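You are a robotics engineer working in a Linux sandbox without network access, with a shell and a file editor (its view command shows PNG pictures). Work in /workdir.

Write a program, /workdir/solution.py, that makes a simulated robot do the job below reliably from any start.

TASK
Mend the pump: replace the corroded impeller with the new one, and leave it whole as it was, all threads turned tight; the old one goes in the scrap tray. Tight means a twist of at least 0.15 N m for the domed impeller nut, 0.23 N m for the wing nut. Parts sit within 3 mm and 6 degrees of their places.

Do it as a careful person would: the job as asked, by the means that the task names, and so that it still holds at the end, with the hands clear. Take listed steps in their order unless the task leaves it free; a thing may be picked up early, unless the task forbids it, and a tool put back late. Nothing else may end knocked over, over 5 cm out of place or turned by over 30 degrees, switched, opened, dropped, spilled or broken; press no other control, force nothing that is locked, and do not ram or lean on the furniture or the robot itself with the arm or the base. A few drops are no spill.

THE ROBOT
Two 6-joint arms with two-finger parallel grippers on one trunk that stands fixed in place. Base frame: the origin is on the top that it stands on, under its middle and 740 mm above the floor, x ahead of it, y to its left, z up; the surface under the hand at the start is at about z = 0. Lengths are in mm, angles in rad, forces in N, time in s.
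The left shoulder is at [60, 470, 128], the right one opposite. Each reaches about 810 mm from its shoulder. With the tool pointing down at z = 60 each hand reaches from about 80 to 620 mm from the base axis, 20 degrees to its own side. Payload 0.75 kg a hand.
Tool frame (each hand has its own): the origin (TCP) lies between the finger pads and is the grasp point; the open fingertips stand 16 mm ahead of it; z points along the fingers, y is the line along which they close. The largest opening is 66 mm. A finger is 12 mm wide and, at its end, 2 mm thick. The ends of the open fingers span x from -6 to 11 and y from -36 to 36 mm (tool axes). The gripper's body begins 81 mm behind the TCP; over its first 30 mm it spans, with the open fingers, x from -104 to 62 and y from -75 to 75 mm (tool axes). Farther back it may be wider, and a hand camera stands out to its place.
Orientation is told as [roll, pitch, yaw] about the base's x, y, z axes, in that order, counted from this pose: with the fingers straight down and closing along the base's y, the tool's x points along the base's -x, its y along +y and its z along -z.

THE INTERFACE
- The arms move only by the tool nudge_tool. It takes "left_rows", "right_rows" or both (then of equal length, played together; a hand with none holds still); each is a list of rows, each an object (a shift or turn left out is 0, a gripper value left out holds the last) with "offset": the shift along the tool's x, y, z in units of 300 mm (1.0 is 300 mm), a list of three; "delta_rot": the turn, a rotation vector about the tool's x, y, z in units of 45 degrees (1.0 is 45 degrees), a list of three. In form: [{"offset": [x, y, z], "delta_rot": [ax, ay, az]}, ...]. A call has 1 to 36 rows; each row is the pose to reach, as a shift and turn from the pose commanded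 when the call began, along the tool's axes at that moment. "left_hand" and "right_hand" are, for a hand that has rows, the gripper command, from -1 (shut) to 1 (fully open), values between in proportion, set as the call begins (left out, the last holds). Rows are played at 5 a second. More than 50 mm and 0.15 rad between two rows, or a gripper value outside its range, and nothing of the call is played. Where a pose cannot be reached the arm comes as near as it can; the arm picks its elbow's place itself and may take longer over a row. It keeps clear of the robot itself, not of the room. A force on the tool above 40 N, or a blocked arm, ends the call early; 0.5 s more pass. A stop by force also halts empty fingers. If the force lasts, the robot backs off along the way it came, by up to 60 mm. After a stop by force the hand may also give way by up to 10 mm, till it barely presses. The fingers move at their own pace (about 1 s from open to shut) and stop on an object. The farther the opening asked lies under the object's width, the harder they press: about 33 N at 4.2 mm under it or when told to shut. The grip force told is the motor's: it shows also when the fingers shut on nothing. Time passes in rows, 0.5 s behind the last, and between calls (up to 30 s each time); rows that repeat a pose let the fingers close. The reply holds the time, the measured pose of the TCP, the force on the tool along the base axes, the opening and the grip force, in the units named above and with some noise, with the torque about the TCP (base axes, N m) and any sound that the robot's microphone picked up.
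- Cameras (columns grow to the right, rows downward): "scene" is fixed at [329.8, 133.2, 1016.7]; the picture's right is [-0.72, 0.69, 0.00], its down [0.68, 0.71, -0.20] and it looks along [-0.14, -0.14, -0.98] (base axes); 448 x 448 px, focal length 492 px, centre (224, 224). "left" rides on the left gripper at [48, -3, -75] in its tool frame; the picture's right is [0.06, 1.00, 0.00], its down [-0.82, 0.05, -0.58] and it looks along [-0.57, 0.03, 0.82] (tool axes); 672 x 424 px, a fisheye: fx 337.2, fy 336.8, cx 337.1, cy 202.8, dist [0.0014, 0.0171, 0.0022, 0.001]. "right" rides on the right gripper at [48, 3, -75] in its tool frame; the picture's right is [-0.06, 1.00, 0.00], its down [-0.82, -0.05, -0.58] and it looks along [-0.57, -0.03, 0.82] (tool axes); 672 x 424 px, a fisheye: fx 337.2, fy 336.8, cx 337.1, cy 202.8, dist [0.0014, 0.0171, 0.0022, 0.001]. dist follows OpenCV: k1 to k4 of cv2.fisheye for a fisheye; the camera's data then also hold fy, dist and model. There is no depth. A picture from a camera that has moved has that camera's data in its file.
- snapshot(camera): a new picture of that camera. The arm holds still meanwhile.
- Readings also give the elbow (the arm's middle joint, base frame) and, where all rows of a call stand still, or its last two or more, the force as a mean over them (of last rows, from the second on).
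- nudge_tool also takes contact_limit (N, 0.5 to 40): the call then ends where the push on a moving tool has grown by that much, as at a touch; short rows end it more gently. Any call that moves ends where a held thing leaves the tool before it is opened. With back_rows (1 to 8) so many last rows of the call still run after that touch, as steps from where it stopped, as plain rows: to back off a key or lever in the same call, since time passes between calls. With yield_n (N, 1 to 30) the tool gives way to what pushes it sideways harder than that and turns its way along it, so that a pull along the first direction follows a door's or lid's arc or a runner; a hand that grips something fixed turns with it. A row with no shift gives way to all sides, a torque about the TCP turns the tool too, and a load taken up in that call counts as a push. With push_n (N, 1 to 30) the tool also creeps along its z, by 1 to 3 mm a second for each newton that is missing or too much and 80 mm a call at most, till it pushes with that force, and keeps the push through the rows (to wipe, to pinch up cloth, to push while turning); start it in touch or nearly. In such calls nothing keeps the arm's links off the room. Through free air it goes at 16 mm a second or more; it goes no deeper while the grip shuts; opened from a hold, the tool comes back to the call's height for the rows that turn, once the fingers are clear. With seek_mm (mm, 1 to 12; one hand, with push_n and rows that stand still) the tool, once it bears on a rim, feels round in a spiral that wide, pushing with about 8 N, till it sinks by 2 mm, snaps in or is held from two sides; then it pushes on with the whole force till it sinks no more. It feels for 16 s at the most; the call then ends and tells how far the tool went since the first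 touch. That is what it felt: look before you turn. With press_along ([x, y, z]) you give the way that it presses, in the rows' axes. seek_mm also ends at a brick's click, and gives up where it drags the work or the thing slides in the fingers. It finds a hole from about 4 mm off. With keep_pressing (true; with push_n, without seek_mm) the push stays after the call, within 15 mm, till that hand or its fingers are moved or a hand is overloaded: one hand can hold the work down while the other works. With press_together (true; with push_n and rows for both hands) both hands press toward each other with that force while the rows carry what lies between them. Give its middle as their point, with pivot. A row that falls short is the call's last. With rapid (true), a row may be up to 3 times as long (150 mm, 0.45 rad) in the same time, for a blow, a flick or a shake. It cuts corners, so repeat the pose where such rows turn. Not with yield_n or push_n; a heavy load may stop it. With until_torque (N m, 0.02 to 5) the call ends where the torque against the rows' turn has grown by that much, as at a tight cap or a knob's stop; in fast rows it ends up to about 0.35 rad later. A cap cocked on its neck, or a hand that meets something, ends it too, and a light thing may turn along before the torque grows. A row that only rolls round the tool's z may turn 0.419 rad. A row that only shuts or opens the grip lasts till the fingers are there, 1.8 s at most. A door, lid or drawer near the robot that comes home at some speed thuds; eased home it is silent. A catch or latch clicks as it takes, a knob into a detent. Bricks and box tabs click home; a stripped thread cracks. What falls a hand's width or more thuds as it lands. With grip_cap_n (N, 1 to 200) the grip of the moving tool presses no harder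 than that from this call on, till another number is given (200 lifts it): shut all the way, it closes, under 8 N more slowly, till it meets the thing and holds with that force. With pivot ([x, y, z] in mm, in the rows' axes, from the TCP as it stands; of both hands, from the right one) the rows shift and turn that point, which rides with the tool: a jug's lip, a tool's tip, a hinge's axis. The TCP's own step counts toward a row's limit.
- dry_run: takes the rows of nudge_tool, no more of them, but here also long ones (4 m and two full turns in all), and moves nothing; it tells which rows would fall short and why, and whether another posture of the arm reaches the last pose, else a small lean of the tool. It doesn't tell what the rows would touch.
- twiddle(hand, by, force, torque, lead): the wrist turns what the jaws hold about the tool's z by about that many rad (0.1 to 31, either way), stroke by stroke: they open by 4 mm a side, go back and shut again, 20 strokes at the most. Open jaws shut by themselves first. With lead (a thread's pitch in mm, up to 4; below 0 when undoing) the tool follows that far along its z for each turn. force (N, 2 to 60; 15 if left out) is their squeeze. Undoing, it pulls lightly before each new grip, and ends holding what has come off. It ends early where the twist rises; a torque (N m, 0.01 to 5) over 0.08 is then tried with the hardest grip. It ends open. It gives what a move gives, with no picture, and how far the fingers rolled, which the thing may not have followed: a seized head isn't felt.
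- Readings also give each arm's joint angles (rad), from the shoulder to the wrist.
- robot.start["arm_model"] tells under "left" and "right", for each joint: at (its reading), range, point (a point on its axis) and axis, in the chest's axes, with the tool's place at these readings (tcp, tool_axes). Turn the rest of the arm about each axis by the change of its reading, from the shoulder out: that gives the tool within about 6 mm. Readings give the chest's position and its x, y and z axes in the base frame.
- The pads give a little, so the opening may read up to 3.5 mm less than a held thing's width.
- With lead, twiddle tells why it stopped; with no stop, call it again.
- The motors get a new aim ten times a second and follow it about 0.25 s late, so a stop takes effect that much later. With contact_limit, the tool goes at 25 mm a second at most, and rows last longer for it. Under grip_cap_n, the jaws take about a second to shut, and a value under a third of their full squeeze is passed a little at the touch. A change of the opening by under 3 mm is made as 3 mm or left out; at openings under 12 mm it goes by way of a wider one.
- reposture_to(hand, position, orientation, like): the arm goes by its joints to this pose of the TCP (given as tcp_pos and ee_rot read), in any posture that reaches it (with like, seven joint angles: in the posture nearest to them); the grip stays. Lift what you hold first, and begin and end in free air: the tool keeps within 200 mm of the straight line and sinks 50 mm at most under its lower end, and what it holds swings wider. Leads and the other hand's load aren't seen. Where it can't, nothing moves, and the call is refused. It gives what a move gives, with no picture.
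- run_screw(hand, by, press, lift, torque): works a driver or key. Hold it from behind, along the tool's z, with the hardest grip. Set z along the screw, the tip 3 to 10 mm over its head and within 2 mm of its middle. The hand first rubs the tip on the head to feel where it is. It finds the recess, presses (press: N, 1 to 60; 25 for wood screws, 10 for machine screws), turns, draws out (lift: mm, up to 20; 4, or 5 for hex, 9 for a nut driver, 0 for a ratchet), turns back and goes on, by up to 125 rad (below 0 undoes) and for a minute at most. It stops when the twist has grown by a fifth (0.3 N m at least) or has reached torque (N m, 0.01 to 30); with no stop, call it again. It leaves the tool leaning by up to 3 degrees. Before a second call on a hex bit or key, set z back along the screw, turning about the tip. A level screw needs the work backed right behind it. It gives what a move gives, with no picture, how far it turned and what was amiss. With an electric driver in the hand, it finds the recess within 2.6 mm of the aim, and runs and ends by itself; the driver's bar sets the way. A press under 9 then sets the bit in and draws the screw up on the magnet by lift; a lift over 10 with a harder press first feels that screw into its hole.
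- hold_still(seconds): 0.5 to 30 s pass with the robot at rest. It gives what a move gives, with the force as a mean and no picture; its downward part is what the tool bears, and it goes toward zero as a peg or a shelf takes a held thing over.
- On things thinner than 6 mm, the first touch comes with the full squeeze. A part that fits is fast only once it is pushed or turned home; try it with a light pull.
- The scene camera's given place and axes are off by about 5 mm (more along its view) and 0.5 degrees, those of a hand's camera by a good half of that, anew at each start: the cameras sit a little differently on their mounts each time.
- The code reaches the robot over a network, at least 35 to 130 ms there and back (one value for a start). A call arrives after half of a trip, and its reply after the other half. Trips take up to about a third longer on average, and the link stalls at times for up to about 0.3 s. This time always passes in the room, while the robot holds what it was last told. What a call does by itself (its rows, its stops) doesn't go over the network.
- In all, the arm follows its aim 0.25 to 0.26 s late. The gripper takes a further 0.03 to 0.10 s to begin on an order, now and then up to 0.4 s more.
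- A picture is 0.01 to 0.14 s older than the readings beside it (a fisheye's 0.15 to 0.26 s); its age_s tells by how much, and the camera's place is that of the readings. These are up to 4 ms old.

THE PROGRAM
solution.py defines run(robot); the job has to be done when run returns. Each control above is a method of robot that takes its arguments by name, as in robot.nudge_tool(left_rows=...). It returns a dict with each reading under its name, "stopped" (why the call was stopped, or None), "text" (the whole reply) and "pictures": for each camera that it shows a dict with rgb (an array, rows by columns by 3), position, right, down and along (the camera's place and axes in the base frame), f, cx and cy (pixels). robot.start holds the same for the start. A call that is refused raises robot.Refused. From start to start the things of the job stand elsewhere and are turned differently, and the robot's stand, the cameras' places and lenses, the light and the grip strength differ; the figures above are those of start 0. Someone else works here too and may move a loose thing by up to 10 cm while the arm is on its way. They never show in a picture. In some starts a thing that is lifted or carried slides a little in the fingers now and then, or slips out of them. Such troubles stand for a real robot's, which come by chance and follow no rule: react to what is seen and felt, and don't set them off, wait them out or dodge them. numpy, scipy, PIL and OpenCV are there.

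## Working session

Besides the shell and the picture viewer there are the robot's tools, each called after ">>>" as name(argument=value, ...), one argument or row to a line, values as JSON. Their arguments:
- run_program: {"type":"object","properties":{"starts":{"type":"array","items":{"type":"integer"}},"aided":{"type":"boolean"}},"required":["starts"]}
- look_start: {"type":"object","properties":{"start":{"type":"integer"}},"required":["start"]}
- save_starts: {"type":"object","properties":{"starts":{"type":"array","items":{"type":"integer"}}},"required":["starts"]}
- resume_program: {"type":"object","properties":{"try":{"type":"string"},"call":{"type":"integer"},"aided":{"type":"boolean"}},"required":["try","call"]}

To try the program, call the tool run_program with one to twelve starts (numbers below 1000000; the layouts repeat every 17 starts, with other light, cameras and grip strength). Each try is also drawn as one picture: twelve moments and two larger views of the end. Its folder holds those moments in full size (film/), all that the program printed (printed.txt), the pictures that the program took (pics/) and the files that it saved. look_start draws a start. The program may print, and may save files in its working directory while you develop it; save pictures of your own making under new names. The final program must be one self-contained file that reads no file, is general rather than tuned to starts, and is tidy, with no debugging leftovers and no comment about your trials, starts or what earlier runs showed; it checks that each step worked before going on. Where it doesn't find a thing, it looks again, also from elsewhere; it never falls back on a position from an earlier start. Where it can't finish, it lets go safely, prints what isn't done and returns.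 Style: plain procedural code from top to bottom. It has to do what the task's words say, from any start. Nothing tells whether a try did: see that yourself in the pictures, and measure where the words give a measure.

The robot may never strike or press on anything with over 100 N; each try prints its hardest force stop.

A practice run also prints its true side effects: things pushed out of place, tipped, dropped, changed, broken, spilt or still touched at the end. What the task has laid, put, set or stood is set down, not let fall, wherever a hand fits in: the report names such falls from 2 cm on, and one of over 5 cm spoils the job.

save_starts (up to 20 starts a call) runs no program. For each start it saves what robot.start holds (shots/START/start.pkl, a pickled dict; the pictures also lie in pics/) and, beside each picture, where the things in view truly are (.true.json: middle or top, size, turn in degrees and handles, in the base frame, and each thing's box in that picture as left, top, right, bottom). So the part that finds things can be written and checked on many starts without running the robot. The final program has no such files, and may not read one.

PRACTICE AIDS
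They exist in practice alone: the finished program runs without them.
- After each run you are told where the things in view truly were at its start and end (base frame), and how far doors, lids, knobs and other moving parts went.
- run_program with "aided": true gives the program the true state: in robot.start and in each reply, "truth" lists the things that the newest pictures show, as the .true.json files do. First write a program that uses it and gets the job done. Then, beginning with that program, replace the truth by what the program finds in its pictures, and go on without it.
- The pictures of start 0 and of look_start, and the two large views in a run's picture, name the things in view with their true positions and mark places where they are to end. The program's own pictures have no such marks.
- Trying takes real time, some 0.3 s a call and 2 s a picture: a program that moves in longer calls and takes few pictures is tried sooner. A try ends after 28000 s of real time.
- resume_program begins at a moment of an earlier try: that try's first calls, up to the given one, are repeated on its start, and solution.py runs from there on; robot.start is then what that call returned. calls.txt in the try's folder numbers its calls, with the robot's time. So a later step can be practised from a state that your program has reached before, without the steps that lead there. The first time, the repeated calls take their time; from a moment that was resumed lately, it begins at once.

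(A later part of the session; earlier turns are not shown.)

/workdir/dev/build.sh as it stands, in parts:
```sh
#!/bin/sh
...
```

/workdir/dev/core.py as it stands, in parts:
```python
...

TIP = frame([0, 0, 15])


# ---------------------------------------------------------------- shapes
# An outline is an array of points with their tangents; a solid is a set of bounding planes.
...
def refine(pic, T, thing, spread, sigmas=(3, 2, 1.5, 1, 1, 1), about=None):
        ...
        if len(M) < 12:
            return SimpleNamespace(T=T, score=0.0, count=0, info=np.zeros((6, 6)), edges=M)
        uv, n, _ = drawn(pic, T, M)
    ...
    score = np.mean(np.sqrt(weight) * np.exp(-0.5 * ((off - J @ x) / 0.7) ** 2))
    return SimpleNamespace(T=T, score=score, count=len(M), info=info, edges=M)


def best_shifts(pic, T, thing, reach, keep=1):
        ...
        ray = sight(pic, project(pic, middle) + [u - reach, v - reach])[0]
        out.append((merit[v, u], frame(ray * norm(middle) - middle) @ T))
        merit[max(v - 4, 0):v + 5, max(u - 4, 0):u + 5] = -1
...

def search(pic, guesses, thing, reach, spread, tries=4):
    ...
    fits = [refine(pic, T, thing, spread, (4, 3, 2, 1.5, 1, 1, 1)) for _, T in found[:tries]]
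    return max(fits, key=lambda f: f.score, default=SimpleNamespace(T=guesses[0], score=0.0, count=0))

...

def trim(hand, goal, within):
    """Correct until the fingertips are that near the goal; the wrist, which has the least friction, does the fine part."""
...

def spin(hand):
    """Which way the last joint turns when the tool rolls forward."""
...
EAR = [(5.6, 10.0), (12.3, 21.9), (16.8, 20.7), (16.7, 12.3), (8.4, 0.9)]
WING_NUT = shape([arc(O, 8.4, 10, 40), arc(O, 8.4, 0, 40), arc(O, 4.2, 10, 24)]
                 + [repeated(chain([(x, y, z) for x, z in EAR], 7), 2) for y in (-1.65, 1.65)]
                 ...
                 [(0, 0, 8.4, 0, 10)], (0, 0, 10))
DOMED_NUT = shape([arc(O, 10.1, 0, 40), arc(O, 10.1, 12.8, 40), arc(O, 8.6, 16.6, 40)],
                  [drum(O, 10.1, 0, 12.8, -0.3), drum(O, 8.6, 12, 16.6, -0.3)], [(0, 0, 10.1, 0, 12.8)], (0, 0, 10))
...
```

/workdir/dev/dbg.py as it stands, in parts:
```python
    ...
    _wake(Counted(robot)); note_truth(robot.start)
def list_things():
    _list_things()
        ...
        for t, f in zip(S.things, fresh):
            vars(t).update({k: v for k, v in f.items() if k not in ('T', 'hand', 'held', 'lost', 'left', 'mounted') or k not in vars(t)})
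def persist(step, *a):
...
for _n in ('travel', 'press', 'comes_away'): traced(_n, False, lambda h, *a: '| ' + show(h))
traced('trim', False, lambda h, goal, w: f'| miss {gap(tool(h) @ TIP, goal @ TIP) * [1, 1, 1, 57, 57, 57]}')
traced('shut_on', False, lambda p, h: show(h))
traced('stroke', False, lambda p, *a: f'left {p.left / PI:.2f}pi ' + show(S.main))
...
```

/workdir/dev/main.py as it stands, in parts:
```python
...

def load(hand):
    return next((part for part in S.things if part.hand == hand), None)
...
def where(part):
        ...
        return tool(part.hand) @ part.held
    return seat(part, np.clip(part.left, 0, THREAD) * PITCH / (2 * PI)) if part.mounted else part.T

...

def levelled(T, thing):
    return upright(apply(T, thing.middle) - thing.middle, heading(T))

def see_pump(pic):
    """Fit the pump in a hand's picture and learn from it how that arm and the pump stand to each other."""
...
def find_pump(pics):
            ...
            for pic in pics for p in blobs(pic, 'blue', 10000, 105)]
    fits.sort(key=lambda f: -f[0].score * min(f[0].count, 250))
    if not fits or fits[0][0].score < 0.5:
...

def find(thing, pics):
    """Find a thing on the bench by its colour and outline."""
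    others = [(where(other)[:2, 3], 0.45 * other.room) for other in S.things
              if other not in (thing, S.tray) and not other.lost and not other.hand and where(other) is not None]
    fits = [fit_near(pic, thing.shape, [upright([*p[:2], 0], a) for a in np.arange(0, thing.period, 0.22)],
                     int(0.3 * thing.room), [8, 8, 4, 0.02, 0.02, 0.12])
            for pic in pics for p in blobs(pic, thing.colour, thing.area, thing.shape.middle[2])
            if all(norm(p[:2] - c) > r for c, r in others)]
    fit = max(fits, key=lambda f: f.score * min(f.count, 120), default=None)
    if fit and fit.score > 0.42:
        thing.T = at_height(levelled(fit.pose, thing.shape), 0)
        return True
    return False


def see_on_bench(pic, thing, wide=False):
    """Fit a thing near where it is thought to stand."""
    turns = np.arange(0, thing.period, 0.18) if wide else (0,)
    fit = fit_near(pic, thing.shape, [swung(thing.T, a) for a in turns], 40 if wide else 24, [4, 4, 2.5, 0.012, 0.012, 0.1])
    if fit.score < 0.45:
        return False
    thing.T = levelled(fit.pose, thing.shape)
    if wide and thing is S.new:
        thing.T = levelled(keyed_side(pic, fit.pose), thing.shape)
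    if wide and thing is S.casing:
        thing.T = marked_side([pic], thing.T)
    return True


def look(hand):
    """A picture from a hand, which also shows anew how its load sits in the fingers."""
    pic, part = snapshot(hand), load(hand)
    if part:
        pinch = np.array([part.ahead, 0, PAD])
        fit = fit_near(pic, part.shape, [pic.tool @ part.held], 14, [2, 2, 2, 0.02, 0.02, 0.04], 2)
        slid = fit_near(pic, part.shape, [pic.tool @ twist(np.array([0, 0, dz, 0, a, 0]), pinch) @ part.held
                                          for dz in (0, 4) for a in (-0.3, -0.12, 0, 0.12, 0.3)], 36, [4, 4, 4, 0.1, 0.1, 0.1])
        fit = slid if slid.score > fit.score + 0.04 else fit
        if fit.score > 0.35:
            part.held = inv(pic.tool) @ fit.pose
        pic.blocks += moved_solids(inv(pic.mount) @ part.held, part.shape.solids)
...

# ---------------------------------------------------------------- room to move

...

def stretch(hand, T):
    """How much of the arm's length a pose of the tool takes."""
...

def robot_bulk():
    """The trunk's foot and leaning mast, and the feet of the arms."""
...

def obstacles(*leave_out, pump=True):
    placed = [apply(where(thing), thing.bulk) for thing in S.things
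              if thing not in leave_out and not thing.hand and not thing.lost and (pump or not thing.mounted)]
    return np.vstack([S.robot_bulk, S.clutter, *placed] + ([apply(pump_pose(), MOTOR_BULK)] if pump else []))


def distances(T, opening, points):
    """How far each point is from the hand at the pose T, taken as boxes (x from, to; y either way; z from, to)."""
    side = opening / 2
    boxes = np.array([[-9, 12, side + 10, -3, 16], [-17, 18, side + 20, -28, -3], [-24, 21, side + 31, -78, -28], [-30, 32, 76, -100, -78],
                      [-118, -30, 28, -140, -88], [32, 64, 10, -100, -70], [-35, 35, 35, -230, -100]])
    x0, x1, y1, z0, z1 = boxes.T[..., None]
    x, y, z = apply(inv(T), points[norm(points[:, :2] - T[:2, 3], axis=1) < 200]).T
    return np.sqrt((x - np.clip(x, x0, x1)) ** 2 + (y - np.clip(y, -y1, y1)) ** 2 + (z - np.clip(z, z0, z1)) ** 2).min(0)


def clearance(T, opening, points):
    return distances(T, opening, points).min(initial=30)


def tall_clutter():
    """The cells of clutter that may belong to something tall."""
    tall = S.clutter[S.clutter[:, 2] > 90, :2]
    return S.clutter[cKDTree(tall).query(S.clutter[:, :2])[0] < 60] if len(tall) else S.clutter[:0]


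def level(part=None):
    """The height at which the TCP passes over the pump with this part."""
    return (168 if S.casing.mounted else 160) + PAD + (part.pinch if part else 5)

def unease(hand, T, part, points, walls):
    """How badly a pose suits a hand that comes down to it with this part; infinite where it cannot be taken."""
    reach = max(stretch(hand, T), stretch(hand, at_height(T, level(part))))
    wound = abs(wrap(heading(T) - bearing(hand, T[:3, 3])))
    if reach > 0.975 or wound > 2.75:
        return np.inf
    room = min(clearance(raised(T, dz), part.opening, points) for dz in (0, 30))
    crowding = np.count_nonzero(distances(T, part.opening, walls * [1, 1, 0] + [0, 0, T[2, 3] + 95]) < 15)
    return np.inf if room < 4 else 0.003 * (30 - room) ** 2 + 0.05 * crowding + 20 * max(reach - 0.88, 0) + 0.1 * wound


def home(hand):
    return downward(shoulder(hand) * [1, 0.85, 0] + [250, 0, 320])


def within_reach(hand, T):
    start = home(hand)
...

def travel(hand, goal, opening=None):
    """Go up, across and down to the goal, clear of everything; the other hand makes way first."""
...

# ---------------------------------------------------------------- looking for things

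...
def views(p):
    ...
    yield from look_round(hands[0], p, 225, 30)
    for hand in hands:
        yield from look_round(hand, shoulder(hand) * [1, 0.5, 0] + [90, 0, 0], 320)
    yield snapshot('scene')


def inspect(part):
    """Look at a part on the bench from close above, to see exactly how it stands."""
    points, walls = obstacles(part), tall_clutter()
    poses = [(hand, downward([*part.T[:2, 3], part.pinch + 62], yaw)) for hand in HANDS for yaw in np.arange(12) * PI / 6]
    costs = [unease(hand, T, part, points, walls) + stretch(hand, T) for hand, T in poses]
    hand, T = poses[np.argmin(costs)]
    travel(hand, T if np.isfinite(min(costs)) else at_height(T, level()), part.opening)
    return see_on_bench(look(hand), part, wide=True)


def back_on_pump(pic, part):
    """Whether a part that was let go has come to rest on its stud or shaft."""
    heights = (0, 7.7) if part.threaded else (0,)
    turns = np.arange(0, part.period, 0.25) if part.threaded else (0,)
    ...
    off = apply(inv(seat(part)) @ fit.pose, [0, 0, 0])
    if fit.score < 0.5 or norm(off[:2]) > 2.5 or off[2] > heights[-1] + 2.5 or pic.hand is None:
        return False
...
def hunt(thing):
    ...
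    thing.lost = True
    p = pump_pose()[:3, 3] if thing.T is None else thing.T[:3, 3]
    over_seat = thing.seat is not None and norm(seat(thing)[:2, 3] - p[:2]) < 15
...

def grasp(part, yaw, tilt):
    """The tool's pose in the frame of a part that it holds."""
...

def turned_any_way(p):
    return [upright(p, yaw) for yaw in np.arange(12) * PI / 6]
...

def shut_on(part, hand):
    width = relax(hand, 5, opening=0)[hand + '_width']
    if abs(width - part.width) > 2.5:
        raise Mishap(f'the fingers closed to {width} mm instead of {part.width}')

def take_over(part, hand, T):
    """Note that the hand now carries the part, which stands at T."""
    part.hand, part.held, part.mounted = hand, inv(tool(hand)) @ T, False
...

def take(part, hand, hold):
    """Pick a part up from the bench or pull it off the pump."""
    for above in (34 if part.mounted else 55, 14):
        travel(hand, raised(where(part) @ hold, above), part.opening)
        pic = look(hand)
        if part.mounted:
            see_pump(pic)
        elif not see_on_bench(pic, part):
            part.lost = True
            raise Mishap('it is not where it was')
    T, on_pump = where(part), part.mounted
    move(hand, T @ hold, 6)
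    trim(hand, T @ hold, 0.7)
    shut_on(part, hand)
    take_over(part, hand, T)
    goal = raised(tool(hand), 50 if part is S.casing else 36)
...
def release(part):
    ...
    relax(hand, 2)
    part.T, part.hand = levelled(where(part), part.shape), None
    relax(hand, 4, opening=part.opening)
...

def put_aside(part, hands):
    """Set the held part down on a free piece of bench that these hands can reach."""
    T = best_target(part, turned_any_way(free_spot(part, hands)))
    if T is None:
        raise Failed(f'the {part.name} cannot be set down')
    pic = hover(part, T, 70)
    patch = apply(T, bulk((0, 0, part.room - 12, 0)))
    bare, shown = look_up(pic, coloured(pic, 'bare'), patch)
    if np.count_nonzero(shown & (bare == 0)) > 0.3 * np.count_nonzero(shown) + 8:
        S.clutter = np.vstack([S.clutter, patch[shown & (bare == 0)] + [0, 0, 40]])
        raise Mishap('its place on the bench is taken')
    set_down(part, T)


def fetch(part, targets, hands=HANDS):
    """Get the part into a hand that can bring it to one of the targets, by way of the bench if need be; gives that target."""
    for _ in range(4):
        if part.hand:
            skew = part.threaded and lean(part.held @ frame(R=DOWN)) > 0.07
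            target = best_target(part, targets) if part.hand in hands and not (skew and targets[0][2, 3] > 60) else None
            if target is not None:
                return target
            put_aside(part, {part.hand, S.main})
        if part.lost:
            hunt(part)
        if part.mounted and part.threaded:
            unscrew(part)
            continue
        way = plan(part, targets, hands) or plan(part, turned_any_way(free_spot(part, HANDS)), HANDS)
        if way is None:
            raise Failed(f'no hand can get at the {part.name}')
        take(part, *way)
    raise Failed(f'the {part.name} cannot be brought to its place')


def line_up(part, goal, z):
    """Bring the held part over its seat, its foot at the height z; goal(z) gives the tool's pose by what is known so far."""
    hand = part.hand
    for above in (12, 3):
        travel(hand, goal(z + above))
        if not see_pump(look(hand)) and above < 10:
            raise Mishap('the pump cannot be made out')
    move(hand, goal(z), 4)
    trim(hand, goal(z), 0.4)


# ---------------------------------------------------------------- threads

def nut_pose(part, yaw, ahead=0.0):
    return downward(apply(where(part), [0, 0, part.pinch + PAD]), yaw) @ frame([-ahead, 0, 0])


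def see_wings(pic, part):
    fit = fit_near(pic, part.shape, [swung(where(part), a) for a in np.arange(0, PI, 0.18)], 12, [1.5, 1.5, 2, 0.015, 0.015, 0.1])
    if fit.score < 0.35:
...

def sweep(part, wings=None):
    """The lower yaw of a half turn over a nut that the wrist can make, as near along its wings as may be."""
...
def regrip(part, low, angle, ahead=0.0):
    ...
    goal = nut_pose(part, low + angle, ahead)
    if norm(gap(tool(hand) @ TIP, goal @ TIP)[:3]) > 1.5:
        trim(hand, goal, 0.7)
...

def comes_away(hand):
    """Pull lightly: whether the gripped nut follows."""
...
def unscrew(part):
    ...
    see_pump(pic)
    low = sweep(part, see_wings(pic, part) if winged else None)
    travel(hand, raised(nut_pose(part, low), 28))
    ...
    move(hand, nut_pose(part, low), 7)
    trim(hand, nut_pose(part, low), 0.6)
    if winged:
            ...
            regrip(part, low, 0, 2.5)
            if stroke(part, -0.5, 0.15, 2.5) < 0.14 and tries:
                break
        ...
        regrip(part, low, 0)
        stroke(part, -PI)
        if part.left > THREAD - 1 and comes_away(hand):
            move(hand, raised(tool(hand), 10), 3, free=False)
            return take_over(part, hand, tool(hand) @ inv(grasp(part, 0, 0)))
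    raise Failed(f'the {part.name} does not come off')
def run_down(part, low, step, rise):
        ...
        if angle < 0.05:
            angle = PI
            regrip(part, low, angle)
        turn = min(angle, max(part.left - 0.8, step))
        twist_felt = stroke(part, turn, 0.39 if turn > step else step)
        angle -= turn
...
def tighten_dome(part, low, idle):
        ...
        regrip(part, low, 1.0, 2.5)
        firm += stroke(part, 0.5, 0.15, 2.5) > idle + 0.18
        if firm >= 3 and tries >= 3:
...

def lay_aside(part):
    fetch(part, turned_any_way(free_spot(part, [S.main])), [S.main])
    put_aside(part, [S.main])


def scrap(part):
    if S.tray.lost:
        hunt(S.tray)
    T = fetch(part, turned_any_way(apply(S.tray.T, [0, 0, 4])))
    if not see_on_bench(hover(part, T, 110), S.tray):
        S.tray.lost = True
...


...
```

View /tmp/m.png

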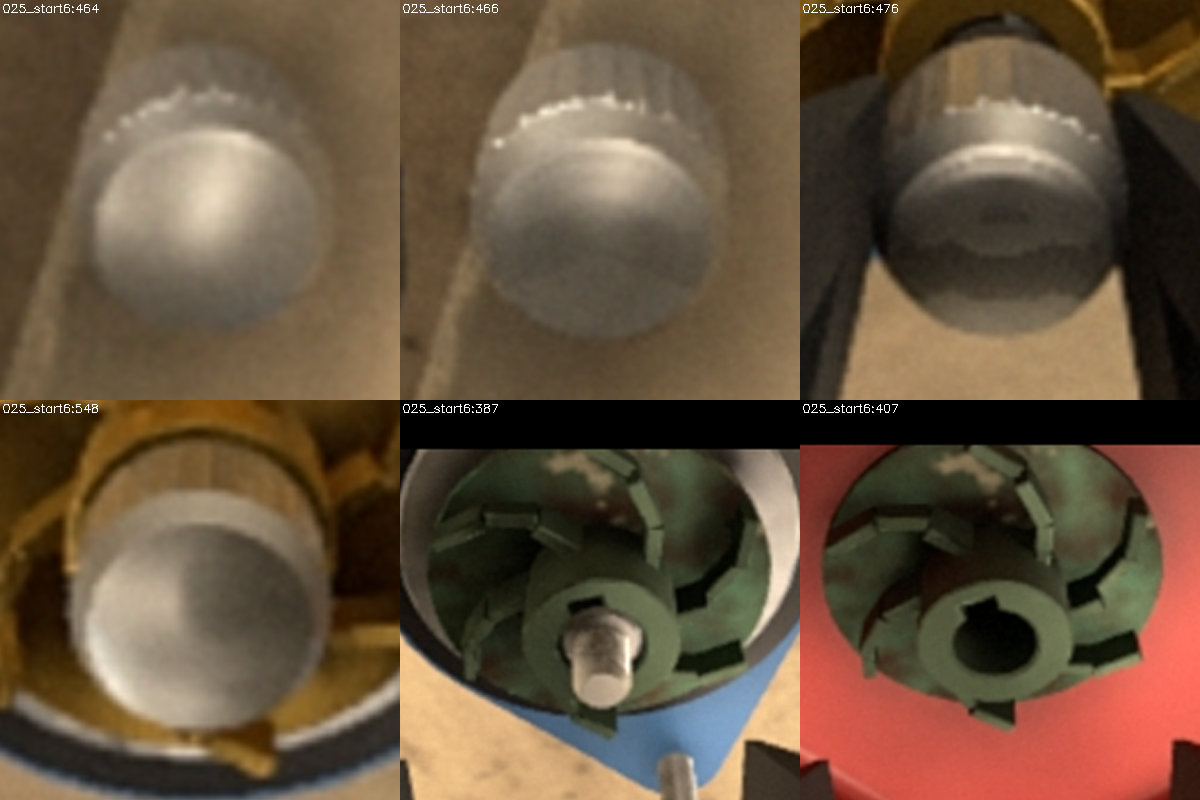

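```bash
cd /workdir/dev; cp core.py core_025.py; cp main.py main_025.py; python - <<'E'
c = open('core.py').read()
def rep(s, a, b, n=1):
    assert s.count(a) >= 1, a
    assert n != 1 or s.count(a) == 1, a
    return s.replace(a, b)
def between(s, a, b, new):
    i = s.index(a); j = s.index(b, i)
    return s[:i] + new + s[j:]
c = rep(c, "return SimpleNamespace(T=T, score=0.0, count=0, info=np.zeros((6, 6)), edges=M)", "return SimpleNamespace(T=T, score=0.0, count=0, merit=0.0)")
c = rep(c, "return SimpleNamespace(T=T, score=score, count=len(M), info=info, edges=M)", "return SimpleNamespace(T=T, score=score, count=len(M), merit=(score - 0.25) * len(M), info=info, edges=M)")
c = rep(c, "out.append((merit[v, u], frame(", "out.append((merit[v, u] * np.sqrt(len(M)), frame(")
c = rep(c, "return max(fits, key=lambda f: f.score, default=SimpleNamespace(T=guesses[0], score=0.0, count=0))",
        "return max(fits, key=lambda f: f.merit, default=SimpleNamespace(T=guesses[0], score=0.0, count=0, merit=0.0))")
c = between(c, "def trim(", "def spin(", '''def trim(hand, goal, deep, point=(0, 0, 15)):
    """Correct until a point of the tool is over its goal, and within `deep` of its height. The fine part falls to few joints, as each one sticks."""
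    arm = S.arms[hand]
    for _ in range(4):
        T, J = true_pose(hand, arm.q, S.x)
        miss = apply(goal, point) - apply(T, point)
        if norm(miss[:2]) > 3.5 or abs(miss[2]) > 5 or norm(gap(T, goal)[3:]) > 0.03:
            move(hand, goal, 8)
        elif norm(miss[:2]) > 0.6 or abs(miss[2]) > deep:
            joints = [3, 4, 1][:2 + int(abs(miss[2]) > deep)]
            swing = (J[:3] + np.cross(J[3:].T, T[:3, :3] @ point).T)[:len(joints), joints]
            step = np.zeros(6)
            step[joints] = np.linalg.solve(swing.T @ swing + 100 * np.eye(len(joints)), swing.T @ miss[:len(joints)])
            play(hand, [arm.q + step] * 2)
        else:
            return


''')
c = rep(c, "TIP = frame([0, 0, 15])\n\n\n", "")
c = rep(c, "WING_NUT = shape([arc(O, 8.4, 10, 40), arc(O, 8.4, 0, 40), arc(O, 4.2, 10, 24)]", "WING_NUT = shape([arc(O, r, z, n) for r, n in ((8.4, 40), (4.2, 24)) for z in (0, 10)]")
c = rep(c, "DOMED_NUT = shape([arc(O, 10.1, 0, 40), arc(O, 10.1, 12.8, 40), arc(O, 8.6, 16.6, 40)],", "DOMED_NUT = shape([arc(O, 10.1, 0, 40), arc(O, 4.2, 0, 24), arc(O, 10.1, 12.8, 40), arc(O, 8.6, 16.6, 40)],")
open('core.py', 'w').write(c)

s = open('main.py').read()
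s = between(s, "def list_things():", "def load(hand):", '''def grasp(pinch, ahead=0.0, yaw=0.0, tilt=0.0):
    """The tool's pose in the frame of a part that it pinches so high above its foot, and so far ahead along the tool's x."""
    return frame([0, 0, pinch], rot([0, 0, yaw]) @ DOWN @ rot([0, tilt, 0])) @ frame([-ahead, 0, -PAD])


def holds(pinch, ahead, width, yaws, tilts, cost=0.0):
    return [SimpleNamespace(T=grasp(pinch, ahead, yaw, tilt), width=width, cost=cost + 2 * abs(tilt)) for yaw in yaws for tilt in tilts]


def list_things():
    """What is known of each thing. `rests` are the ways it can lie, `period` is the turn after which it looks alike, `faint` its least score."""
    def thing(name, seat=None, mounted=True, rests=(frame(),), faint=0.45, **kind):
        return SimpleNamespace(name=name, seat=seat, mounted=mounted, rests=rests, faint=faint,
                               T=None, hand=None, held=None, lost=False, left=0.0, turn=0.0, **kind)
    any_way, along, across = np.arange(24) * PI / 12, (0, PI), (-PI / 2, PI / 2)
    righting = (0.68, -0.89, PI / 2, -PI / 2, PI - 0.89, 0.68 - PI)
    wing = dict(shape=WING_NUT, colour='brass', area=330, bulk=bulk((0, 0, 17, 22)), room=42, period=PI, threaded=True,
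                pinch=5.5, width=15.7, opening=42, holds=holds(5.5, 0, 15.7, along, [0]) + holds(15, 3, 33.3, across, righting, 5),
                rests=[frame()] + [frame([0, 0, 8.4], rot([PI / 2, 0, 0]) @ rot([0, 0, a])) for a in (0, -0.35, 0.35)] + [frame([0, 0, 22], DOWN)])
    impeller = dict(shape=IMPELLER, area=2200, bulk=bulk((0, 0, 28, 10), (0, 0, 11, 20)), room=48, period=PI / 3, threaded=False,
                    pinch=17.0, opening=42, holds=holds(17, 3, 22.3, any_way, (0, -0.2, 0.2, -0.36, 0.36)))
    S.wings = [thing('wing nut', (x, 0, 127), **wing) for x, _ in STUDS]
    S.casing = thing('casing', (0, 0, 96), shape=CASING, colour='blue', area=8000, room=82, period=PI, threaded=False,
                     bulk=bulk((0, 0, 44, 29), (0, 0, 18, 57), (0, 55, 12, 25), *[(*c, 12, 31) for c in STUDS]), pinch=37.5, opening=55,
                     holds=holds(37.5, 2.5, 35.3, across, (0, -0.2, 0.2)) + holds(37.5, 2.5, 35.3, along, (0, -0.2, 0.2), 0.5))
    S.dome = thing('domed nut', (0, 0, 127), shape=DOMED_NUT, colour='grey', area=380, bulk=bulk((0, 0, 10, 19)), room=42, period=0.1,
                   threaded=True, pinch=6.3, width=18.6, opening=35, faint=0.38,
                   holds=holds(6.3, 0, 18.6, any_way, [0]) + holds(7.5, 3, 18.6, any_way[::3], righting, 5),
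                   rests=[frame(), frame([0, 0, 10.1], rot([PI / 2, 0, 0])), frame([0, 0, 19], DOWN)])
    S.old = thing('corroded impeller', (0, 0, 107), colour='green', faint=0.33, **impeller)
    S.new = thing('new impeller', (0, 0, 107), False, colour='brass', **impeller)
    S.tray = thing('scrap tray', None, False, shape=TRAY, colour='red', area=17000, room=110, period=PI,
                   bulk=np.vstack([TRAY.edges[:, :3], bulk((0, 0, 50, 4))]))
    S.things = [*S.wings, S.casing, S.dome, S.old, S.new, S.tray]
    S.clutter, S.wood, S.main = np.zeros((0, 3)), {}, None


''')
s = rep(s, "    return seat(part, np.clip(part.left, 0, THREAD) * PITCH / (2 * PI)) if part.mounted else part.T",
        "    return swung(seat(part, np.clip(part.left, 0, THREAD) * PITCH / (2 * PI)), part.turn) if part.mounted else part.T")
s = between(s, "def levelled(", "def see_pump(", '''def middle(thing):
    return apply(where(thing), thing.shape.middle)


def settled(T, thing):
    """The pose T, tipped about the thing's middle into the nearest way that it can lie."""
    up = max((rest[2, :3] for rest in thing.rests), key=lambda up: up @ T[2, :3])
    return T @ twist(np.r_[0, 0, 0, np.cross(up, T[2, :3])], thing.shape.middle)


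def lying_at(thing, p, step):
    """All ways in which a thing can lie on the bench with its middle over the point p."""
    poses = [swung(rest, a) for rest in thing.rests for a in np.arange(0, thing.period if abs(rest[2, 2]) > 0.9 else 2 * PI, step)]
    return [frame((p - apply(T, thing.shape.middle)) * [1, 1, 0]) @ T for T in poses]


''')
s = rep(s, "fits.sort(key=lambda f: -f[0].score * min(f[0].count, 250))", "fits.sort(key=lambda f: -f[0].merit)")
s = between(s, "def find(thing, pics):", "# ---------------------------------------------------------------- room to move", '''def find(thing, pics):
    """Find a thing on the bench by its colour and outline."""
    others = [(middle(other)[:2], 0.45 * other.room + 8) for other in S.things
              if other not in (thing, S.tray) and not other.lost and not other.hand and where(other) is not None]
    others += [(cell[:2], 15) for cell in S.clutter[S.clutter[:, 2] > 90]]
    fits = [fit_near(pic, thing.shape, lying_at(thing, p, 0.22), int(0.3 * thing.room), [8, 8, 4, 0.02, 0.02, 0.12], 2 + 2 * len(thing.rests))
            for pic in pics for p in blobs(pic, thing.colour, thing.area, thing.shape.middle[2])
            if all(norm(p[:2] - c) > r for c, r in others)]
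    fit = max(fits, key=lambda f: f.merit, default=None)
    if not fit or fit.score < thing.faint - 0.05 or fit.count < 60:
        return False
    thing.T = settled(fit.pose, thing)
    return True


def see_on_bench(pic, thing, wide=False):
    """Fit a thing near where it is thought to lie; with `wide`, whichever way it lies."""
    poses = lying_at(thing, middle(thing), 0.18) if wide else [thing.T]
    fit = fit_near(pic, thing.shape, poses, 40 if wide else 24, [4, 4, 3, 0.02, 0.02, 0.1], 4 * len(thing.rests))
    if fit.score < thing.faint or fit.count < 50:
        return False
    thing.T = settled(keyed_side(pic, fit.pose) if wide and thing is S.new else fit.pose, thing)
    if wide and thing is S.casing:
        thing.T = marked_side([pic], thing.T)
    return True


def shows(pic, colour, P):
    """The share of the points P that have this colour, of those that the picture shows; and those that have not."""
    has, shown = look_up(pic, coloured(pic, colour), P)
    return (has[shown].sum() + 1) / (shown.sum() + 1), P[shown & (has == 0)]


def look(hand):
    """A picture from a hand, which also shows anew how its load sits in the fingers."""
    pic, part = snapshot(hand), load(hand)
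    if part:
        slides = [twist(np.array([0, 0, dz, 0, a, 0]), np.array([3, 0, PAD])) for dz in (0, 4) for a in (-0.3, -0.12, 0, 0.12, 0.3)]
        fits = [fit_near(pic, part.shape, [pic.tool @ part.held], 12, [2, 2, 2, 0.02, 0.02, 0.06], 2),
                fit_near(pic, part.shape, [pic.tool @ slide @ part.held for slide in slides], 30, [4, 4, 4, 0.1, 0.1, 0.1], 5)]
        for fit in sorted(fits, key=lambda f: -f.merit - 8 * (f is fits[0])):
            held = inv(pic.tool) @ fit.pose
            if fit.score > part.faint and abs(held[1, 2]) < 0.1 and abs(apply(held, [0, 0, part.pinch])[1]) < 2.5:
                part.held = held
                break
        pic.blocks += moved_solids(inv(pic.mount) @ part.held, part.shape.solids)
    return pic


''')
s = between(s, "def stretch(hand, T):", "def robot_bulk():", '''def posture(hand, T):
    """How much of the arm's length a pose of the tool takes, and how far it bends the wrist."""
    arm = S.arms[hand]
    upper, fore = norm(arm.points[2] - arm.points[1]), norm(arm.points[4] - arm.points[2])
    d = apply(T @ inv(arm.tool), arm.points[4]) - shoulder(hand)
    slope = np.arcsin(d[2] / norm(d)) - np.arccos(np.clip((fore ** 2 + d @ d - upper ** 2) / (2 * fore * norm(d)), -1, 1))
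    return norm(d) / (upper + fore), np.arccos(np.r_[d[:2] / norm(d[:2]) * np.cos(slope), np.sin(slope)] @ T[:3, 2])


''')
s = between(s, "def obstacles(", "def tall_clutter():", '''def obstacles(*leave_out, pump=True):
    placed = [apply(where(thing), thing.bulk) for thing in S.things
              if thing not in leave_out and not thing.hand and not thing.lost and (pump or not thing.mounted)]
    return np.vstack([S.robot_bulk, S.clutter, *placed] + ([apply(pump_pose(), MOTOR_BULK)] if pump else []))


def hand_boxes(opening):
    """The hand as boxes: x from and to, y either way, z from and to."""
    side = opening / 2
    return np.array([[-9, 12, side + 10, -3, 16], [-17, 18, side + 20, -28, -3], [-24, 21, side + 31, -78, -28], [-30, 32, 76, -100, -78],
                     [-118, -30, 28, -140, -88], [32, 64, 10, -100, -70], [-35, 35, 35, -230, -100]])


def distances(T, opening, points):
    """How far the nearer points are from the hand at the pose T."""
    x0, x1, y1, z0, z1 = hand_boxes(opening).T[..., None]
    x, y, z = apply(inv(T), points[norm(points[:, :2] - T[:2, 3], axis=1) < 220]).T
    return np.sqrt((x - np.clip(x, x0, x1)) ** 2 + (y - np.clip(y, -y1, y1)) ** 2 + (z - np.clip(z, z0, z1)) ** 2).min(0)


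def clearance(T, opening, points):
    """The room round the hand at the pose T, with the bench under its body counted in."""
    x0, x1, y1, _, z1 = hand_boxes(opening)[2:].T
    lowest = T[2, 3] + np.minimum(x0 * T[2, 0], x1 * T[2, 0]) - y1 * abs(T[2, 1]) + z1 * T[2, 2]
    return min(distances(T, opening, points).min(initial=30), lowest.min())


''')
s = between(s, "def unease(", "def home(hand):", '''def unease(hand, T, part, points, walls):
    """How badly a pose suits a hand that comes down to it with this part; infinite where it cannot be taken."""
    if T[2, 2] > -0.55 or abs(T[2, 1]) > 0.2:
        return np.inf
    high = at_height(T, level(part)) if T[2, 2] < -0.9 else raised(T, 70)
    reach, bend = np.array([posture(hand, pose) for pose in (T, high)]).T
    wound = abs(wrap(heading(T) - bearing(hand, T[:3, 3])))
    if reach.max() > 0.975 or wound > 2.75 or bend.max() > 2.12 or bend.min() < 0.3:
        return np.inf
    room = min(clearance(raised(T, dz), part.opening, points) for dz in (0, 30))
    crowding = np.count_nonzero(distances(T, part.opening, walls * [1, 1, 0] + [0, 0, T[2, 3] + 95]) < 15)
    strain = 20 * max(reach.max() - 0.88, 0) + 3 * max(0.7 - bend.min(), 0) + 0.1 * wound
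    return np.inf if room < 4 else 0.003 * (30 - room) ** 2 + 0.05 * crowding + strain


''')
s = between(s, "def travel(", "# ---------------------------------------------------------------- looking for things", '''def clear_way(hand, path, points):
    """Whether the hand and its load keep clear of the points along a path."""
    part, tree = load(hand), cKDTree(points)
    poses = [true_pose(hand, q, S.x)[0] for q in path]
    return all(clearance(T, 66, points) > 5 and (not part or tree.query(apply(T @ part.held, part.bulk))[0].min() > 10) for T in poses)


def travel(hand, goal, opening=None):
    """Go up, across and down to the goal, no higher than it takes to keep clear of everything; the other hand makes way first."""
    other = HANDS[1 - HANDS.index(hand)]
    if S.main and norm(tool(other)[:3, 3] - home(other)[:3, 3]) > 40 and norm(goal[:3, 3] - home(hand)[:3, 3]) > 1:
        travel(other, home(other))
    start, part = tool(hand), load(hand)
    options = {} if opening is None or part else {'opening': opening}
    miss = gap(start, goal)
    if norm(miss[:2]) < 20 and norm(miss[3:]) < 0.2:
        return move(hand, goal, 15, **options)
    points, top = obstacles() if S.main else S.robot_bulk, level(part)
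    low = [(z, 0) for z in (top - 105, top - 70) if max(start[2, 3], goal[2, 3]) < z + 25]
    for z, outward in low + [(top, 0), (top, 40), (top + 35, 0), (top + 35, 80), (top + 70, 0)]:
        up, over = (at_height(T, max(T[2, 3], z)) for T in (start, goal))
        half = frame((up[:3, 3] + over[:3, 3]) / 2 + [outward, 0, 0], up[:3, :3])
        path, at = [S.arms[hand].q], start
        for stop in [up] + [half] * bool(outward) + [over, goal]:
            leg = route(hand, stop, 35, at, path[-1])
            if leg is None or stop is not up and stop is not goal and not clear_way(hand, leg[:-1], points):
                break
            path, at = path + (leg + leg[-1:]) * bool(norm(gap(at, stop)) > 1e-6), stop
        else:
            return play(hand, path[1:] + path[-1:], **options)
    raise Mishap(f'the {hand} hand finds no clear way to {goal[:3, 3].round()}')


def free_spot(part, hands):
    """A piece of bare bench near the pump and away from the edges, in reach of these hands, with room for the part and the gripper."""
    points = obstacles(part)
    for first in (S.casing, S.dome):
        if first is part:
            break
        if first.mounted:
            points = np.vstack([points, bulk((*free_spot(first, hands)[:2], first.room - 20, 30))])
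    ground = ConvexHull(np.vstack([S.robot_bulk[S.robot_bulk[:, 2] < 1], apply(pump_pose(), MOTOR_BULK), apply(S.tray.T, S.tray.bulk)])[:, :2])
    cells = grid(-100, 450, -450, 451).reshape(-1, 3)
    overhang = (cells[:, :2] @ ground.equations[:, :2].T + ground.equations[:, 2]).max(1) + 0.6 * part.room
    spare = cKDTree(points[:, :2]).query(cells[:, :2])[0] - part.room
    head_room = cKDTree(np.vstack([points[points[:, 2] > 80], tall_clutter()])[:, :2]).query(cells[:, :2])[0]
    reach = np.array([norm(cells[:, :2] - shoulder(hand)[:2], axis=1) for hand in hands])
    cost = (norm(cells - pump_pose()[:3, 3], axis=1) / 100 + np.maximum(20 - spare, 0) / 20 + np.maximum(130 - head_room, 0) / 25
            + np.maximum(reach.max(0) - 450, 0) / 30 + np.maximum(220 - reach.min(0), 0) / 30
            + np.maximum(overhang, 0) / 60 + np.maximum(60 - cells[:, 0], 0) / 30)
    cost[(spare < 0) | (head_room < 60) | (reach.max(0) > 525) | (overhang > 100)] = np.inf
    if not np.isfinite(cost).any():
        raise Failed(f'there is no room to set the {part.name} down')
    return cells[cost.argmin()]


def parking(part, hands):
    """Poses for the part on a free spot: upright, and for a nut that cannot be righted at one go, on its side with its foot toward a shoulder."""
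    p = free_spot(part, hands)
    return [turned_any_way(p)] + [[upright(p, bearing(hand, p) + PI / 2 + a) @ rest for hand in hands for a in (0, -0.4, 0.4)] for rest in part.rests[1:2]]


''')
s = between(s, "def inspect(part):", "def back_on_pump(", '''def inspect(part):
    """Look at a part on the bench from close above, to see exactly how it lies."""
    points, walls = obstacles(part), tall_clutter()
    poses = [(hand, downward([*middle(part)[:2], part.pinch + 62], yaw)) for hand in HANDS for yaw in np.arange(12) * PI / 6]
    costs = [unease(hand, T, part, points, walls) + posture(hand, T)[0] for hand, T in poses]
    if not np.isfinite(min(costs)):
        return False
    hand, T = poses[np.argmin(costs)]
    travel(hand, T, part.opening)
    return see_on_bench(look(hand), part, wide=True)


''')
s = rep(s, "    if fit.score < 0.5 or norm(off[:2]) > 2.5", "    if fit.score < part.faint + 0.03 or norm(off[:2]) > 2.5")
s = rep(s, "p = pump_pose()[:3, 3] if thing.T is None else thing.T[:3, 3]", "p = pump_pose()[:3, 3] if thing.T is None else middle(thing)")
s = between(s, "def grasp(part, yaw, tilt):", "def turned_any_way(p):", "")
s = between(s, "    for hand in hands:\n        for tilt in part.tilts:", "def take_over(", '''    for hand in hands:
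        for hold in part.holds:
            cost = unease(hand, source @ hold.T, part, here, walls) + hold.cost
            if np.isfinite(cost):
                options += [(cost + unease(hand, T @ hold.T, part, there, walls), hand, hold, T) for T in targets]
    for cost, hand, hold, target in sorted(options, key=lambda option: option[0])[:30]:
        if np.isfinite(cost) and all(within_reach(hand, raised(T @ hold.T, dz)) for T in (source, target) for dz in (0, 70)):
            return hand, hold
    return None


def shut_on(hand, width, leeway=2.5):
    found = relax(hand, 5, opening=0)[hand + '_width']
    if not width - 2.5 < found < width + leeway:
        raise Mishap(f'the fingers closed to {found} mm instead of {width}')


''')
s = between(s, "def take(part, hand, hold):", "    take_over(part, hand, T)\n    goal", '''def take(part, hand, hold):
    """Pick a part up from the bench or pull it off the pump."""
    for above in (34 if part.mounted else 55, 16):
        travel(hand, raised(where(part) @ hold.T, above), part.opening)
        pic = look(hand)
        if part.mounted:
            see_pump(pic)
        elif not see_on_bench(pic, part):
            part.lost = True
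            raise Mishap(f'the {part.name} is not where it was')
    T, on_pump = where(part), part.mounted
    move(hand, T @ hold.T, 6)
    trim(hand, T @ hold.T, 1.0)
    shut_on(hand, hold.width)
''')
s = rep(s, "part.T, part.hand = levelled(where(part), part.shape), None", "part.T, part.hand = settled(where(part), part), None")
s = between(s, "def put_aside(", "def line_up(", '''def put_aside(part, hands):
    """Set the held part down on a free piece of bench that these hands can reach."""
    T = next((T for targets in parking(part, hands) if (T := best_target(part, targets)) is not None), None)
    if T is None:
        raise Failed(f'the {part.name} cannot be set down')
    bare, taken = shows(hover(part, T, 60), 'bare', bulk((*T[:2, 3], part.room - 12, 0)))
    if bare < 0.7 and len(taken) > 8:
        S.clutter = np.vstack([S.clutter, taken + [0, 0, 40]])
        raise Mishap('its place on the bench is taken')
    set_down(part, T)


def askew(part):
    """Whether a nut sits in the fingers so that the wrist cannot turn it about its axis."""
    return part.threaded and (part.held[2, 2] > -np.cos(0.08) or abs(part.held[0, 3]) > 3 or part.held[2, 3] > PAD + part.pinch + 4)


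def fetch(part, targets, hands=HANDS):
    """Get the part into a hand that can bring it to one of the targets, by way of the bench if need be; gives that target."""
    for _ in range(6):
        if part.hand:
            target = best_target(part, targets) if part.hand in hands and not (askew(part) and targets[0][2, 3] > 60) else None
            if target is not None:
                return target
            put_aside(part, {part.hand, S.main})
        if part.lost:
            hunt(part)
        if part.mounted and part.threaded:
            unscrew(part)
            continue
        way = plan(part, targets, hands)
        for hand in sorted(HANDS, key=lambda hand: hand != S.main):
            for stop in [] if way else parking(part, {hand, S.main}):
                way = way or plan(part, stop, [hand])
        if way is None:
            raise Failed(f'no hand can get at the {part.name}')
        take(part, *way)
    raise Failed(f'the {part.name} cannot be brought to its place')


''')
s = between(s, "def line_up(", "# ---------------------------------------------------------------- threads", '''def line_up(part, goal, z):
    """Bring the held part over its seat, its foot at the height z; goal(z) gives the tool's pose by what is known so far."""
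    hand, seen = part.hand, False
    if part is S.casing:
        aside = (shoulder(hand) - pump_pose()[:3, 3]) * [1, 1, 0]
        travel(hand, frame(100 * aside / norm(aside)) @ goal(z + 18))
        seen = see_pump(look(hand))
    for above in (12, 3):
        travel(hand, goal(z + above))
        seen = see_pump(look(hand)) or seen
        if askew(part):
            raise Mishap(f'the {part.name} has slid in the fingers')
    if not seen:
        raise Mishap('the pump cannot be made out')
    move(hand, goal(z), 4)
    trim(hand, goal(z), 2.5, part.held[:3, 3])


''')
s = between(s, "def see_wings(", "def sweep(", '''def see_wings(pic, part, turns):
    """Find which way a wing nut on its stud is turned, of about these turns from how it was thought to be."""
    fit = fit_near(pic, part.shape, [swung(where(part), a) for a in turns], 12, [1.5, 1.5, 2, 0.015, 0.015, 0.1])
    if fit.score < 0.35:
        raise Mishap('its wings cannot be made out')
    part.turn = heading(fit.pose) - heading(seat(part))
    return heading(fit.pose)


''')
s = between(s, "    if norm(gap(tool(hand) @ TIP, goal @ TIP)[:3]) > 1.5:", "def comes_away(", '''    if norm(apply(tool(hand), [0, 0, PAD]) - apply(goal, [0, 0, PAD])) > 1.5:
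        trim(hand, goal, 1.0)
    shut_on(hand, part.width, 8)


def lag(part, low):
    """How far a wing nut's wings have strayed from the ends of the sweep."""
    return 0.0 if part is S.dome else np.clip(wrap(heading(where(part)) - low, PI), -0.1, 0.1)


def stroke(part, angle, step=0.39, **options):
    """Turn the gripped nut along its thread; gives the twist felt at the end."""
    before = heading(tool(S.main))
    reply = roll(S.main, angle, PITCH, step, **options)
    if reply[S.main + '_width'] < 10:
        raise Mishap('the fingers slid off the nut')
    part.left -= angle
    part.turn += heading(tool(S.main)) - before
    return reply[S.main + '_torque'][2] * np.sign(angle)


''')
s = rep(s, "see_wings(pic, part) if winged else None", "see_wings(pic, part, np.arange(0, PI, 0.18)) if winged else None")
s = rep(s, "trim(hand, nut_pose(part, low), 0.6)", "trim(hand, nut_pose(part, low), 1.0)")
s = rep(s, """        shut_on(part, hand)
        stroke(part, -1.2, 0.12)
        angle = wrap(see_wings(look(hand), part) - low - 1, PI) + 1""", """        shut_on(hand, part.width)
        stroke(part, -1.2, 0.12)
        angle = wrap(see_wings(look(hand), part, np.arange(-5, 2) * 0.14) - low - 1, PI) + 1""")
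s = rep(s, "stroke(part, -0.5, 0.15, 2.5)", "stroke(part, -0.5, 0.15, about=2.5)")
s = rep(s, "stroke(part, 0.5, 0.15, 2.5)", "stroke(part, 0.5, 0.15, about=2.5)")
s = rep(s, """        stroke(part, -PI)
        if part.left > THREAD - 1 and comes_away(hand):
            move(hand, raised(tool(hand), 10), 3, free=False)
            return take_over(part, hand, tool(hand) @ inv(grasp(part, 0, 0)))""", """        stroke(part, lag(part, low) - PI)
        if part.left > THREAD - 1 and comes_away(hand):
            move(hand, raised(tool(hand), 10), 3, free=False)
            return take_over(part, hand, tool(hand) @ inv(grasp(part.pinch, 0, heading(tool(hand)) - heading(where(part)))))""")
s = rep(s, """            angle = PI
            regrip(part, low, angle)
        turn = min(angle, max(part.left - 0.8, step))
        twist_felt = stroke(part, turn, 0.39 if turn > step else step)""", """            regrip(part, low, PI)
            angle = PI + lag(part, low)
        turn = min(angle, max(part.left - 0.5, step))
        twist_felt = stroke(part, turn, until_torque=0.35) if turn > step else stroke(part, turn, step)""")
s = between(s, "def lay_aside(part):", "def push_on(part):", '''def lay_aside(part):
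    if part.lost:
        hunt(part)
    if part.mounted or part.hand or clearance(downward(middle(part) * [1, 1, 0] + [0, 0, 20]), 0, apply(S.tray.T, S.tray.bulk)) < 15:
        fetch(part, parking(part, [S.main])[0], [S.main])
        put_aside(part, [S.main])


def scrap(part):
    if S.tray.lost:
        hunt(S.tray)
    T = fetch(part, turned_any_way([*S.tray.T[:2, 3], 4]))
    if shows(hover(part, T, 110), 'red', bulk((*T[:2, 3], 45, 4)))[0] < 0.8:
        S.tray.lost = True
        raise Mishap('the tray is not where it was')
    set_down(part, T)


''')
s = rep(s, "trim(hand, goal(129), 0.4)", "trim(hand, goal(129), 2.5, part.held[:3, 3])")
s = rep(s, "    part.hand, part.mounted, part.left = None, True, THREAD - PI\n", "    part.turn = heading(where(part)) - heading(seat(part))\n    part.hand, part.mounted, part.left = None, True, THREAD - PI\n")
open('main.py', 'w').write(s)
d = open('dbg.py').read()
d = rep(d, "traced('trim', False, lambda h, goal, w: f'| miss {gap(tool(h) @ TIP, goal @ TIP) * [1, 1, 1, 57, 57, 57]}')", "traced('trim', False, lambda h, goal, w, p=(0, 0, 15): f'| miss {gap(tool(h) @ frame(p), goal @ frame(p)) * [1, 1, 1, 57, 57, 57]}')")
d = rep(d, "lambda p, h: show(h))", "lambda h, *a: show(h))")
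d = rep(d, "'lost', 'left', 'mounted')", "'lost', 'left', 'mounted', 'turn')")
open('dbg.py', 'w').write(d)
E
./build.sh dbg; cat > s6.py <<'E'
from o2 import *
ims = []
for k in map(int, sys.argv[1:]):
    pics, truth = old_survey(k); list_things(); S.robot_bulk = robot_bulk(); t0 = time.time()
    pics = pics[-1:] + pics[:-1]; learn_wood(pics); ok = find_pump(pics[1:])
    S.main = min(HANDS, key=lambda hand: norm(shoulder(hand) - pump_pose()[:3, 3]))
    t = truth['domed impeller nut']; msg = f"{k} pump {ok} {(S.x[28:30] - t['centre'][:2]).round()} {np.degrees(wrap(S.x[30] - np.radians(t['yaw']))):.1f}"
    for th in (S.tray, S.new):
        th.lost = not find(th, pics); t = truth[th.name]
        msg += f" | {th.name} " + ('LOST' if th.lost else f"{(th.T[:3, 3] - [*t['centre'][:2], 0]).round()} {np.degrees(wrap(heading(th.T) - np.radians(t['yaw']), th.period)):.0f}")
    map_bench(pics); msg += f' {time.time() - t0:.1f}s'; t0 = time.time()
    S.new.T = upright([*S.new.T[:2, 3]] + [0], np.radians(truth['new impeller']['yaw']))
    marks = []
    for part in (*S.wings, S.casing, S.dome):
        p = free_spot(part, [S.main]); msg += f' {p[:2].astype(int)}'
        if part is S.casing: w = plan(part, turned_any_way(p), [S.main]); msg += f' casing {w and round(np.degrees(heading(w[1].T)))}'
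        part.T, part.mounted = upright(p), False; marks.append((p, part.room))
    for part, T in ((S.old, turned_any_way(apply(S.tray.T, [0, 0, 4]))), (S.new, [seat(S.new)])):
        w = plan(part, T, HANDS); msg += f" {part.name[:3]} {w and (w[0], float(round(lean(w[1].T @ frame(R=DOWN)), 2)))}"
        if part is S.old: part.mounted, part.T = False, T[0]
    print(msg, f'{time.time() - t0:.1f}s', flush=True); ims.append(draw_map(marks, f'{k} {S.main}'))
    pickle.dump({k: v for k, v in vars(S).items()}, open(f'/tmp/parked{k}.pkl', 'wb'))
sheet(ims, 3 if len(ims) < 10 else 5, f'/tmp/m{sys.argv[1]}.png')
for T in (downward([200, 200, 20]), downward([200, 200, 200], 1) @ frame(R=rot([0, .5, 0]))):
    print(posture('left', T), route('left', T, 60, home('left'), solve_arm('left', home('left'), S.arms['left'].at))[-1])
E
(python s6.py 0 1 2 3 4 5 6 7 8 &  python s6.py 9 10 11 12 13 14 15 16; wait) 2>&1 | cut -c1-230
```

```text
9 pump True [ 5. -3.] 0.1 | scrap tray [-11.   6.  -4.] 0 | new impeller [ 3. -9.  5.] -3 6.0s [ 250 -230] [ 280 -150] [  70 -250] casing -90 [ 190 -290] cor ('left', 0.36) new ('right', 0.2) 1.8s
0 pump True [-4. -1.] 0.3 | scrap tray [-6. -1. -6.] 1 | new impeller [-3.  4.  1.] -5 6.2s [ 250 -220] [ 240 -330] [  60 -250] casing -90 [ 190 -270] cor ('left', 0.36) new ('right', 0.0) 1.8s
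1 pump True [-1. -1.] 0.8 | scrap tray [ 2.  3. -4.] 0 | new impeller [ 1. -2.  1.] -4 6.2s [260 220] [240 340] [ 60 230] casing 90 [180 270] cor ('right', 0.36) new ('right', 0.36) 1.6s
10 pump True [ 0. -2.] 0.4 | scrap tray [ 2. -7. -5.] 0 | new impeller [14.  2.  2.] -3 6.0s [170 300] [270 170] [ 10 190] casing 90 [230 250] cor ('right', 0.36) new ('left', 0.0) 2.3s
2 pump True [5. 3.] -1.4 | scrap tray [11. 10. -4.] -2 | new impeller [-7. -8.  1.] -4 6.8s [ 250 -170] [ 200 -300] [  60 -190] casing -90 [ 190 -220] cor ('left', 0.2) new ('left', 0.2) 3.7s
11 pump True [ 4. -5.] 0.4 | scrap tray [ 4. -2. -5.] -0 | new impeller [ -0. -12.   7.] -3 7.9s [ 270 -160] [ 160 -290] [  60 -200] casing -90 [ 190 -220] cor ('left', 0.2) new ('right', 0.2) 2.5s
3 pump True [1. 4.] -0.5 | scrap tray [ 0. -1. -1.] 0 | new impeller [-0.  3.  2.] -5 8.8s [250 240] [240 340] [ 70 240] casing 90 [180 290] cor ('right', 0.36) new ('right', 0.36) 2.2s
12 pump True [ 1. -6.] 2.5 | scrap tray [-8. -5. -7.] 3 | new impeller [-12.   2.   1.] -2 8.8s [ 160 -290] [ 260 -160] [  60 -200] casing -90 [ 190 -220] cor ('left', 0.2) new ('left', 0.2) 3.3s
4 pump True [ 3. -2.] 1.0 | scrap tray [10. -5. -7.] 1 | new impeller [ 4. -4.  1.] 9 8.4s [260 240] [240 330] [ 80 240] casing 90 [190 280] cor ('right', 0.36) new ('right', 0.36) 1.9s
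13 pump True [10. -4.] 0.3 | scrap tray [12. -5. -0.] -1 | new impeller [ 8. -2. -1.] -1 8.4s [140 280] [260 250] [ 50 210] casing 90 [210 310] cor ('right', 0.36) new ('left', 0.0) 1.9s
5 pump True [5. 5.] -2.1 | scrap tray [-1. -5. -1.] 2 | new impeller [-6.  9.  1.] -6 5.8s [250 240] [240 340] [ 70 240] casing 90 [180 290] cor ('right', 0.36) new ('right', 0.36) 1.4s
14 pump True [-3. -4.] 0.5 | scrap tray [-2. -8. -1.] 0 | new impeller [-3. -5.  1.] -5 6.0s [ 150 -190] [ 270 -310] [ 260 -180] casing 90 [  50 -230] cor ('right', 0.0) new ('right', 0.0) 2.6s
6 pump True [1. 4.] -0.4 | scrap tray [-7. -1. -1.] 0 | new impeller [-7.  2.  2.] -5 6.5s [230 210] [ 40 130] [ 80 250] casing 90 [190 290] cor ('right', 0.36) new ('right', 0.36) 1.6s
15 pump True [1. 2.] -0.4 | scrap tray [-2.  4. -8.] -0 | new impeller [-2. -0.  1.] -5 6.4s [240 340] [210 210] [ 70 240] casing 90 [180 290] cor ('right', 0.36) new ('right', 0.36) 1.7s
7 pump True [-13.   8.] -6.0 | scrap tray [-49.   0.  -1.] -6 | new impeller [-9.  8.  1.] -4 7.0s [ 20 130] [210 200] [ 60 250] casing 90 [180 290] cor ('right', 0.36) new ('right', 0.36) 2.2s
16 pump True [-3.  3.] -0.6 | scrap tray [2. 1. 3.] -1 | new impeller [ 2. -4.  2.] -5 5.2s [230 -90] [ 230 -320] [ 120 -260] casing -90 [ 210 -190] cor ('left', 0.36) new ('left', 0.36) 2.1s
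(np.float64(0.5243936697853904), np.float64(0.8289381640045291)) [1.09 0.07 2.24 0.04 0.82 1.12]
(np.float64(0.6036477462265601), np.float64(1.3016529951918945)) [ 0.77 -0.29  2.05  0.55  1.3   1.69]
8 pump True [-1. -1.] 0.7 | scrap tray [ 3. -5. -6.] 1 | new impeller [ 3. -1.  3.] 3 6.0s [240 210] [240 330] [ 60 230] casing -90 [180 270] cor ('right', 0.36) new ('right', 0.2) 1.4s
(np.float64(0.5244438352810101), np.float64(0.8292142291809333)) [ 1.1   0.08  2.25 -0.08  0.81  1.04]
(np.float64(0.6036942243712711), np.float64(1.3018010711050363)) [ 0.78 -0.28  2.06  0.42  1.28  1.6 ]
```

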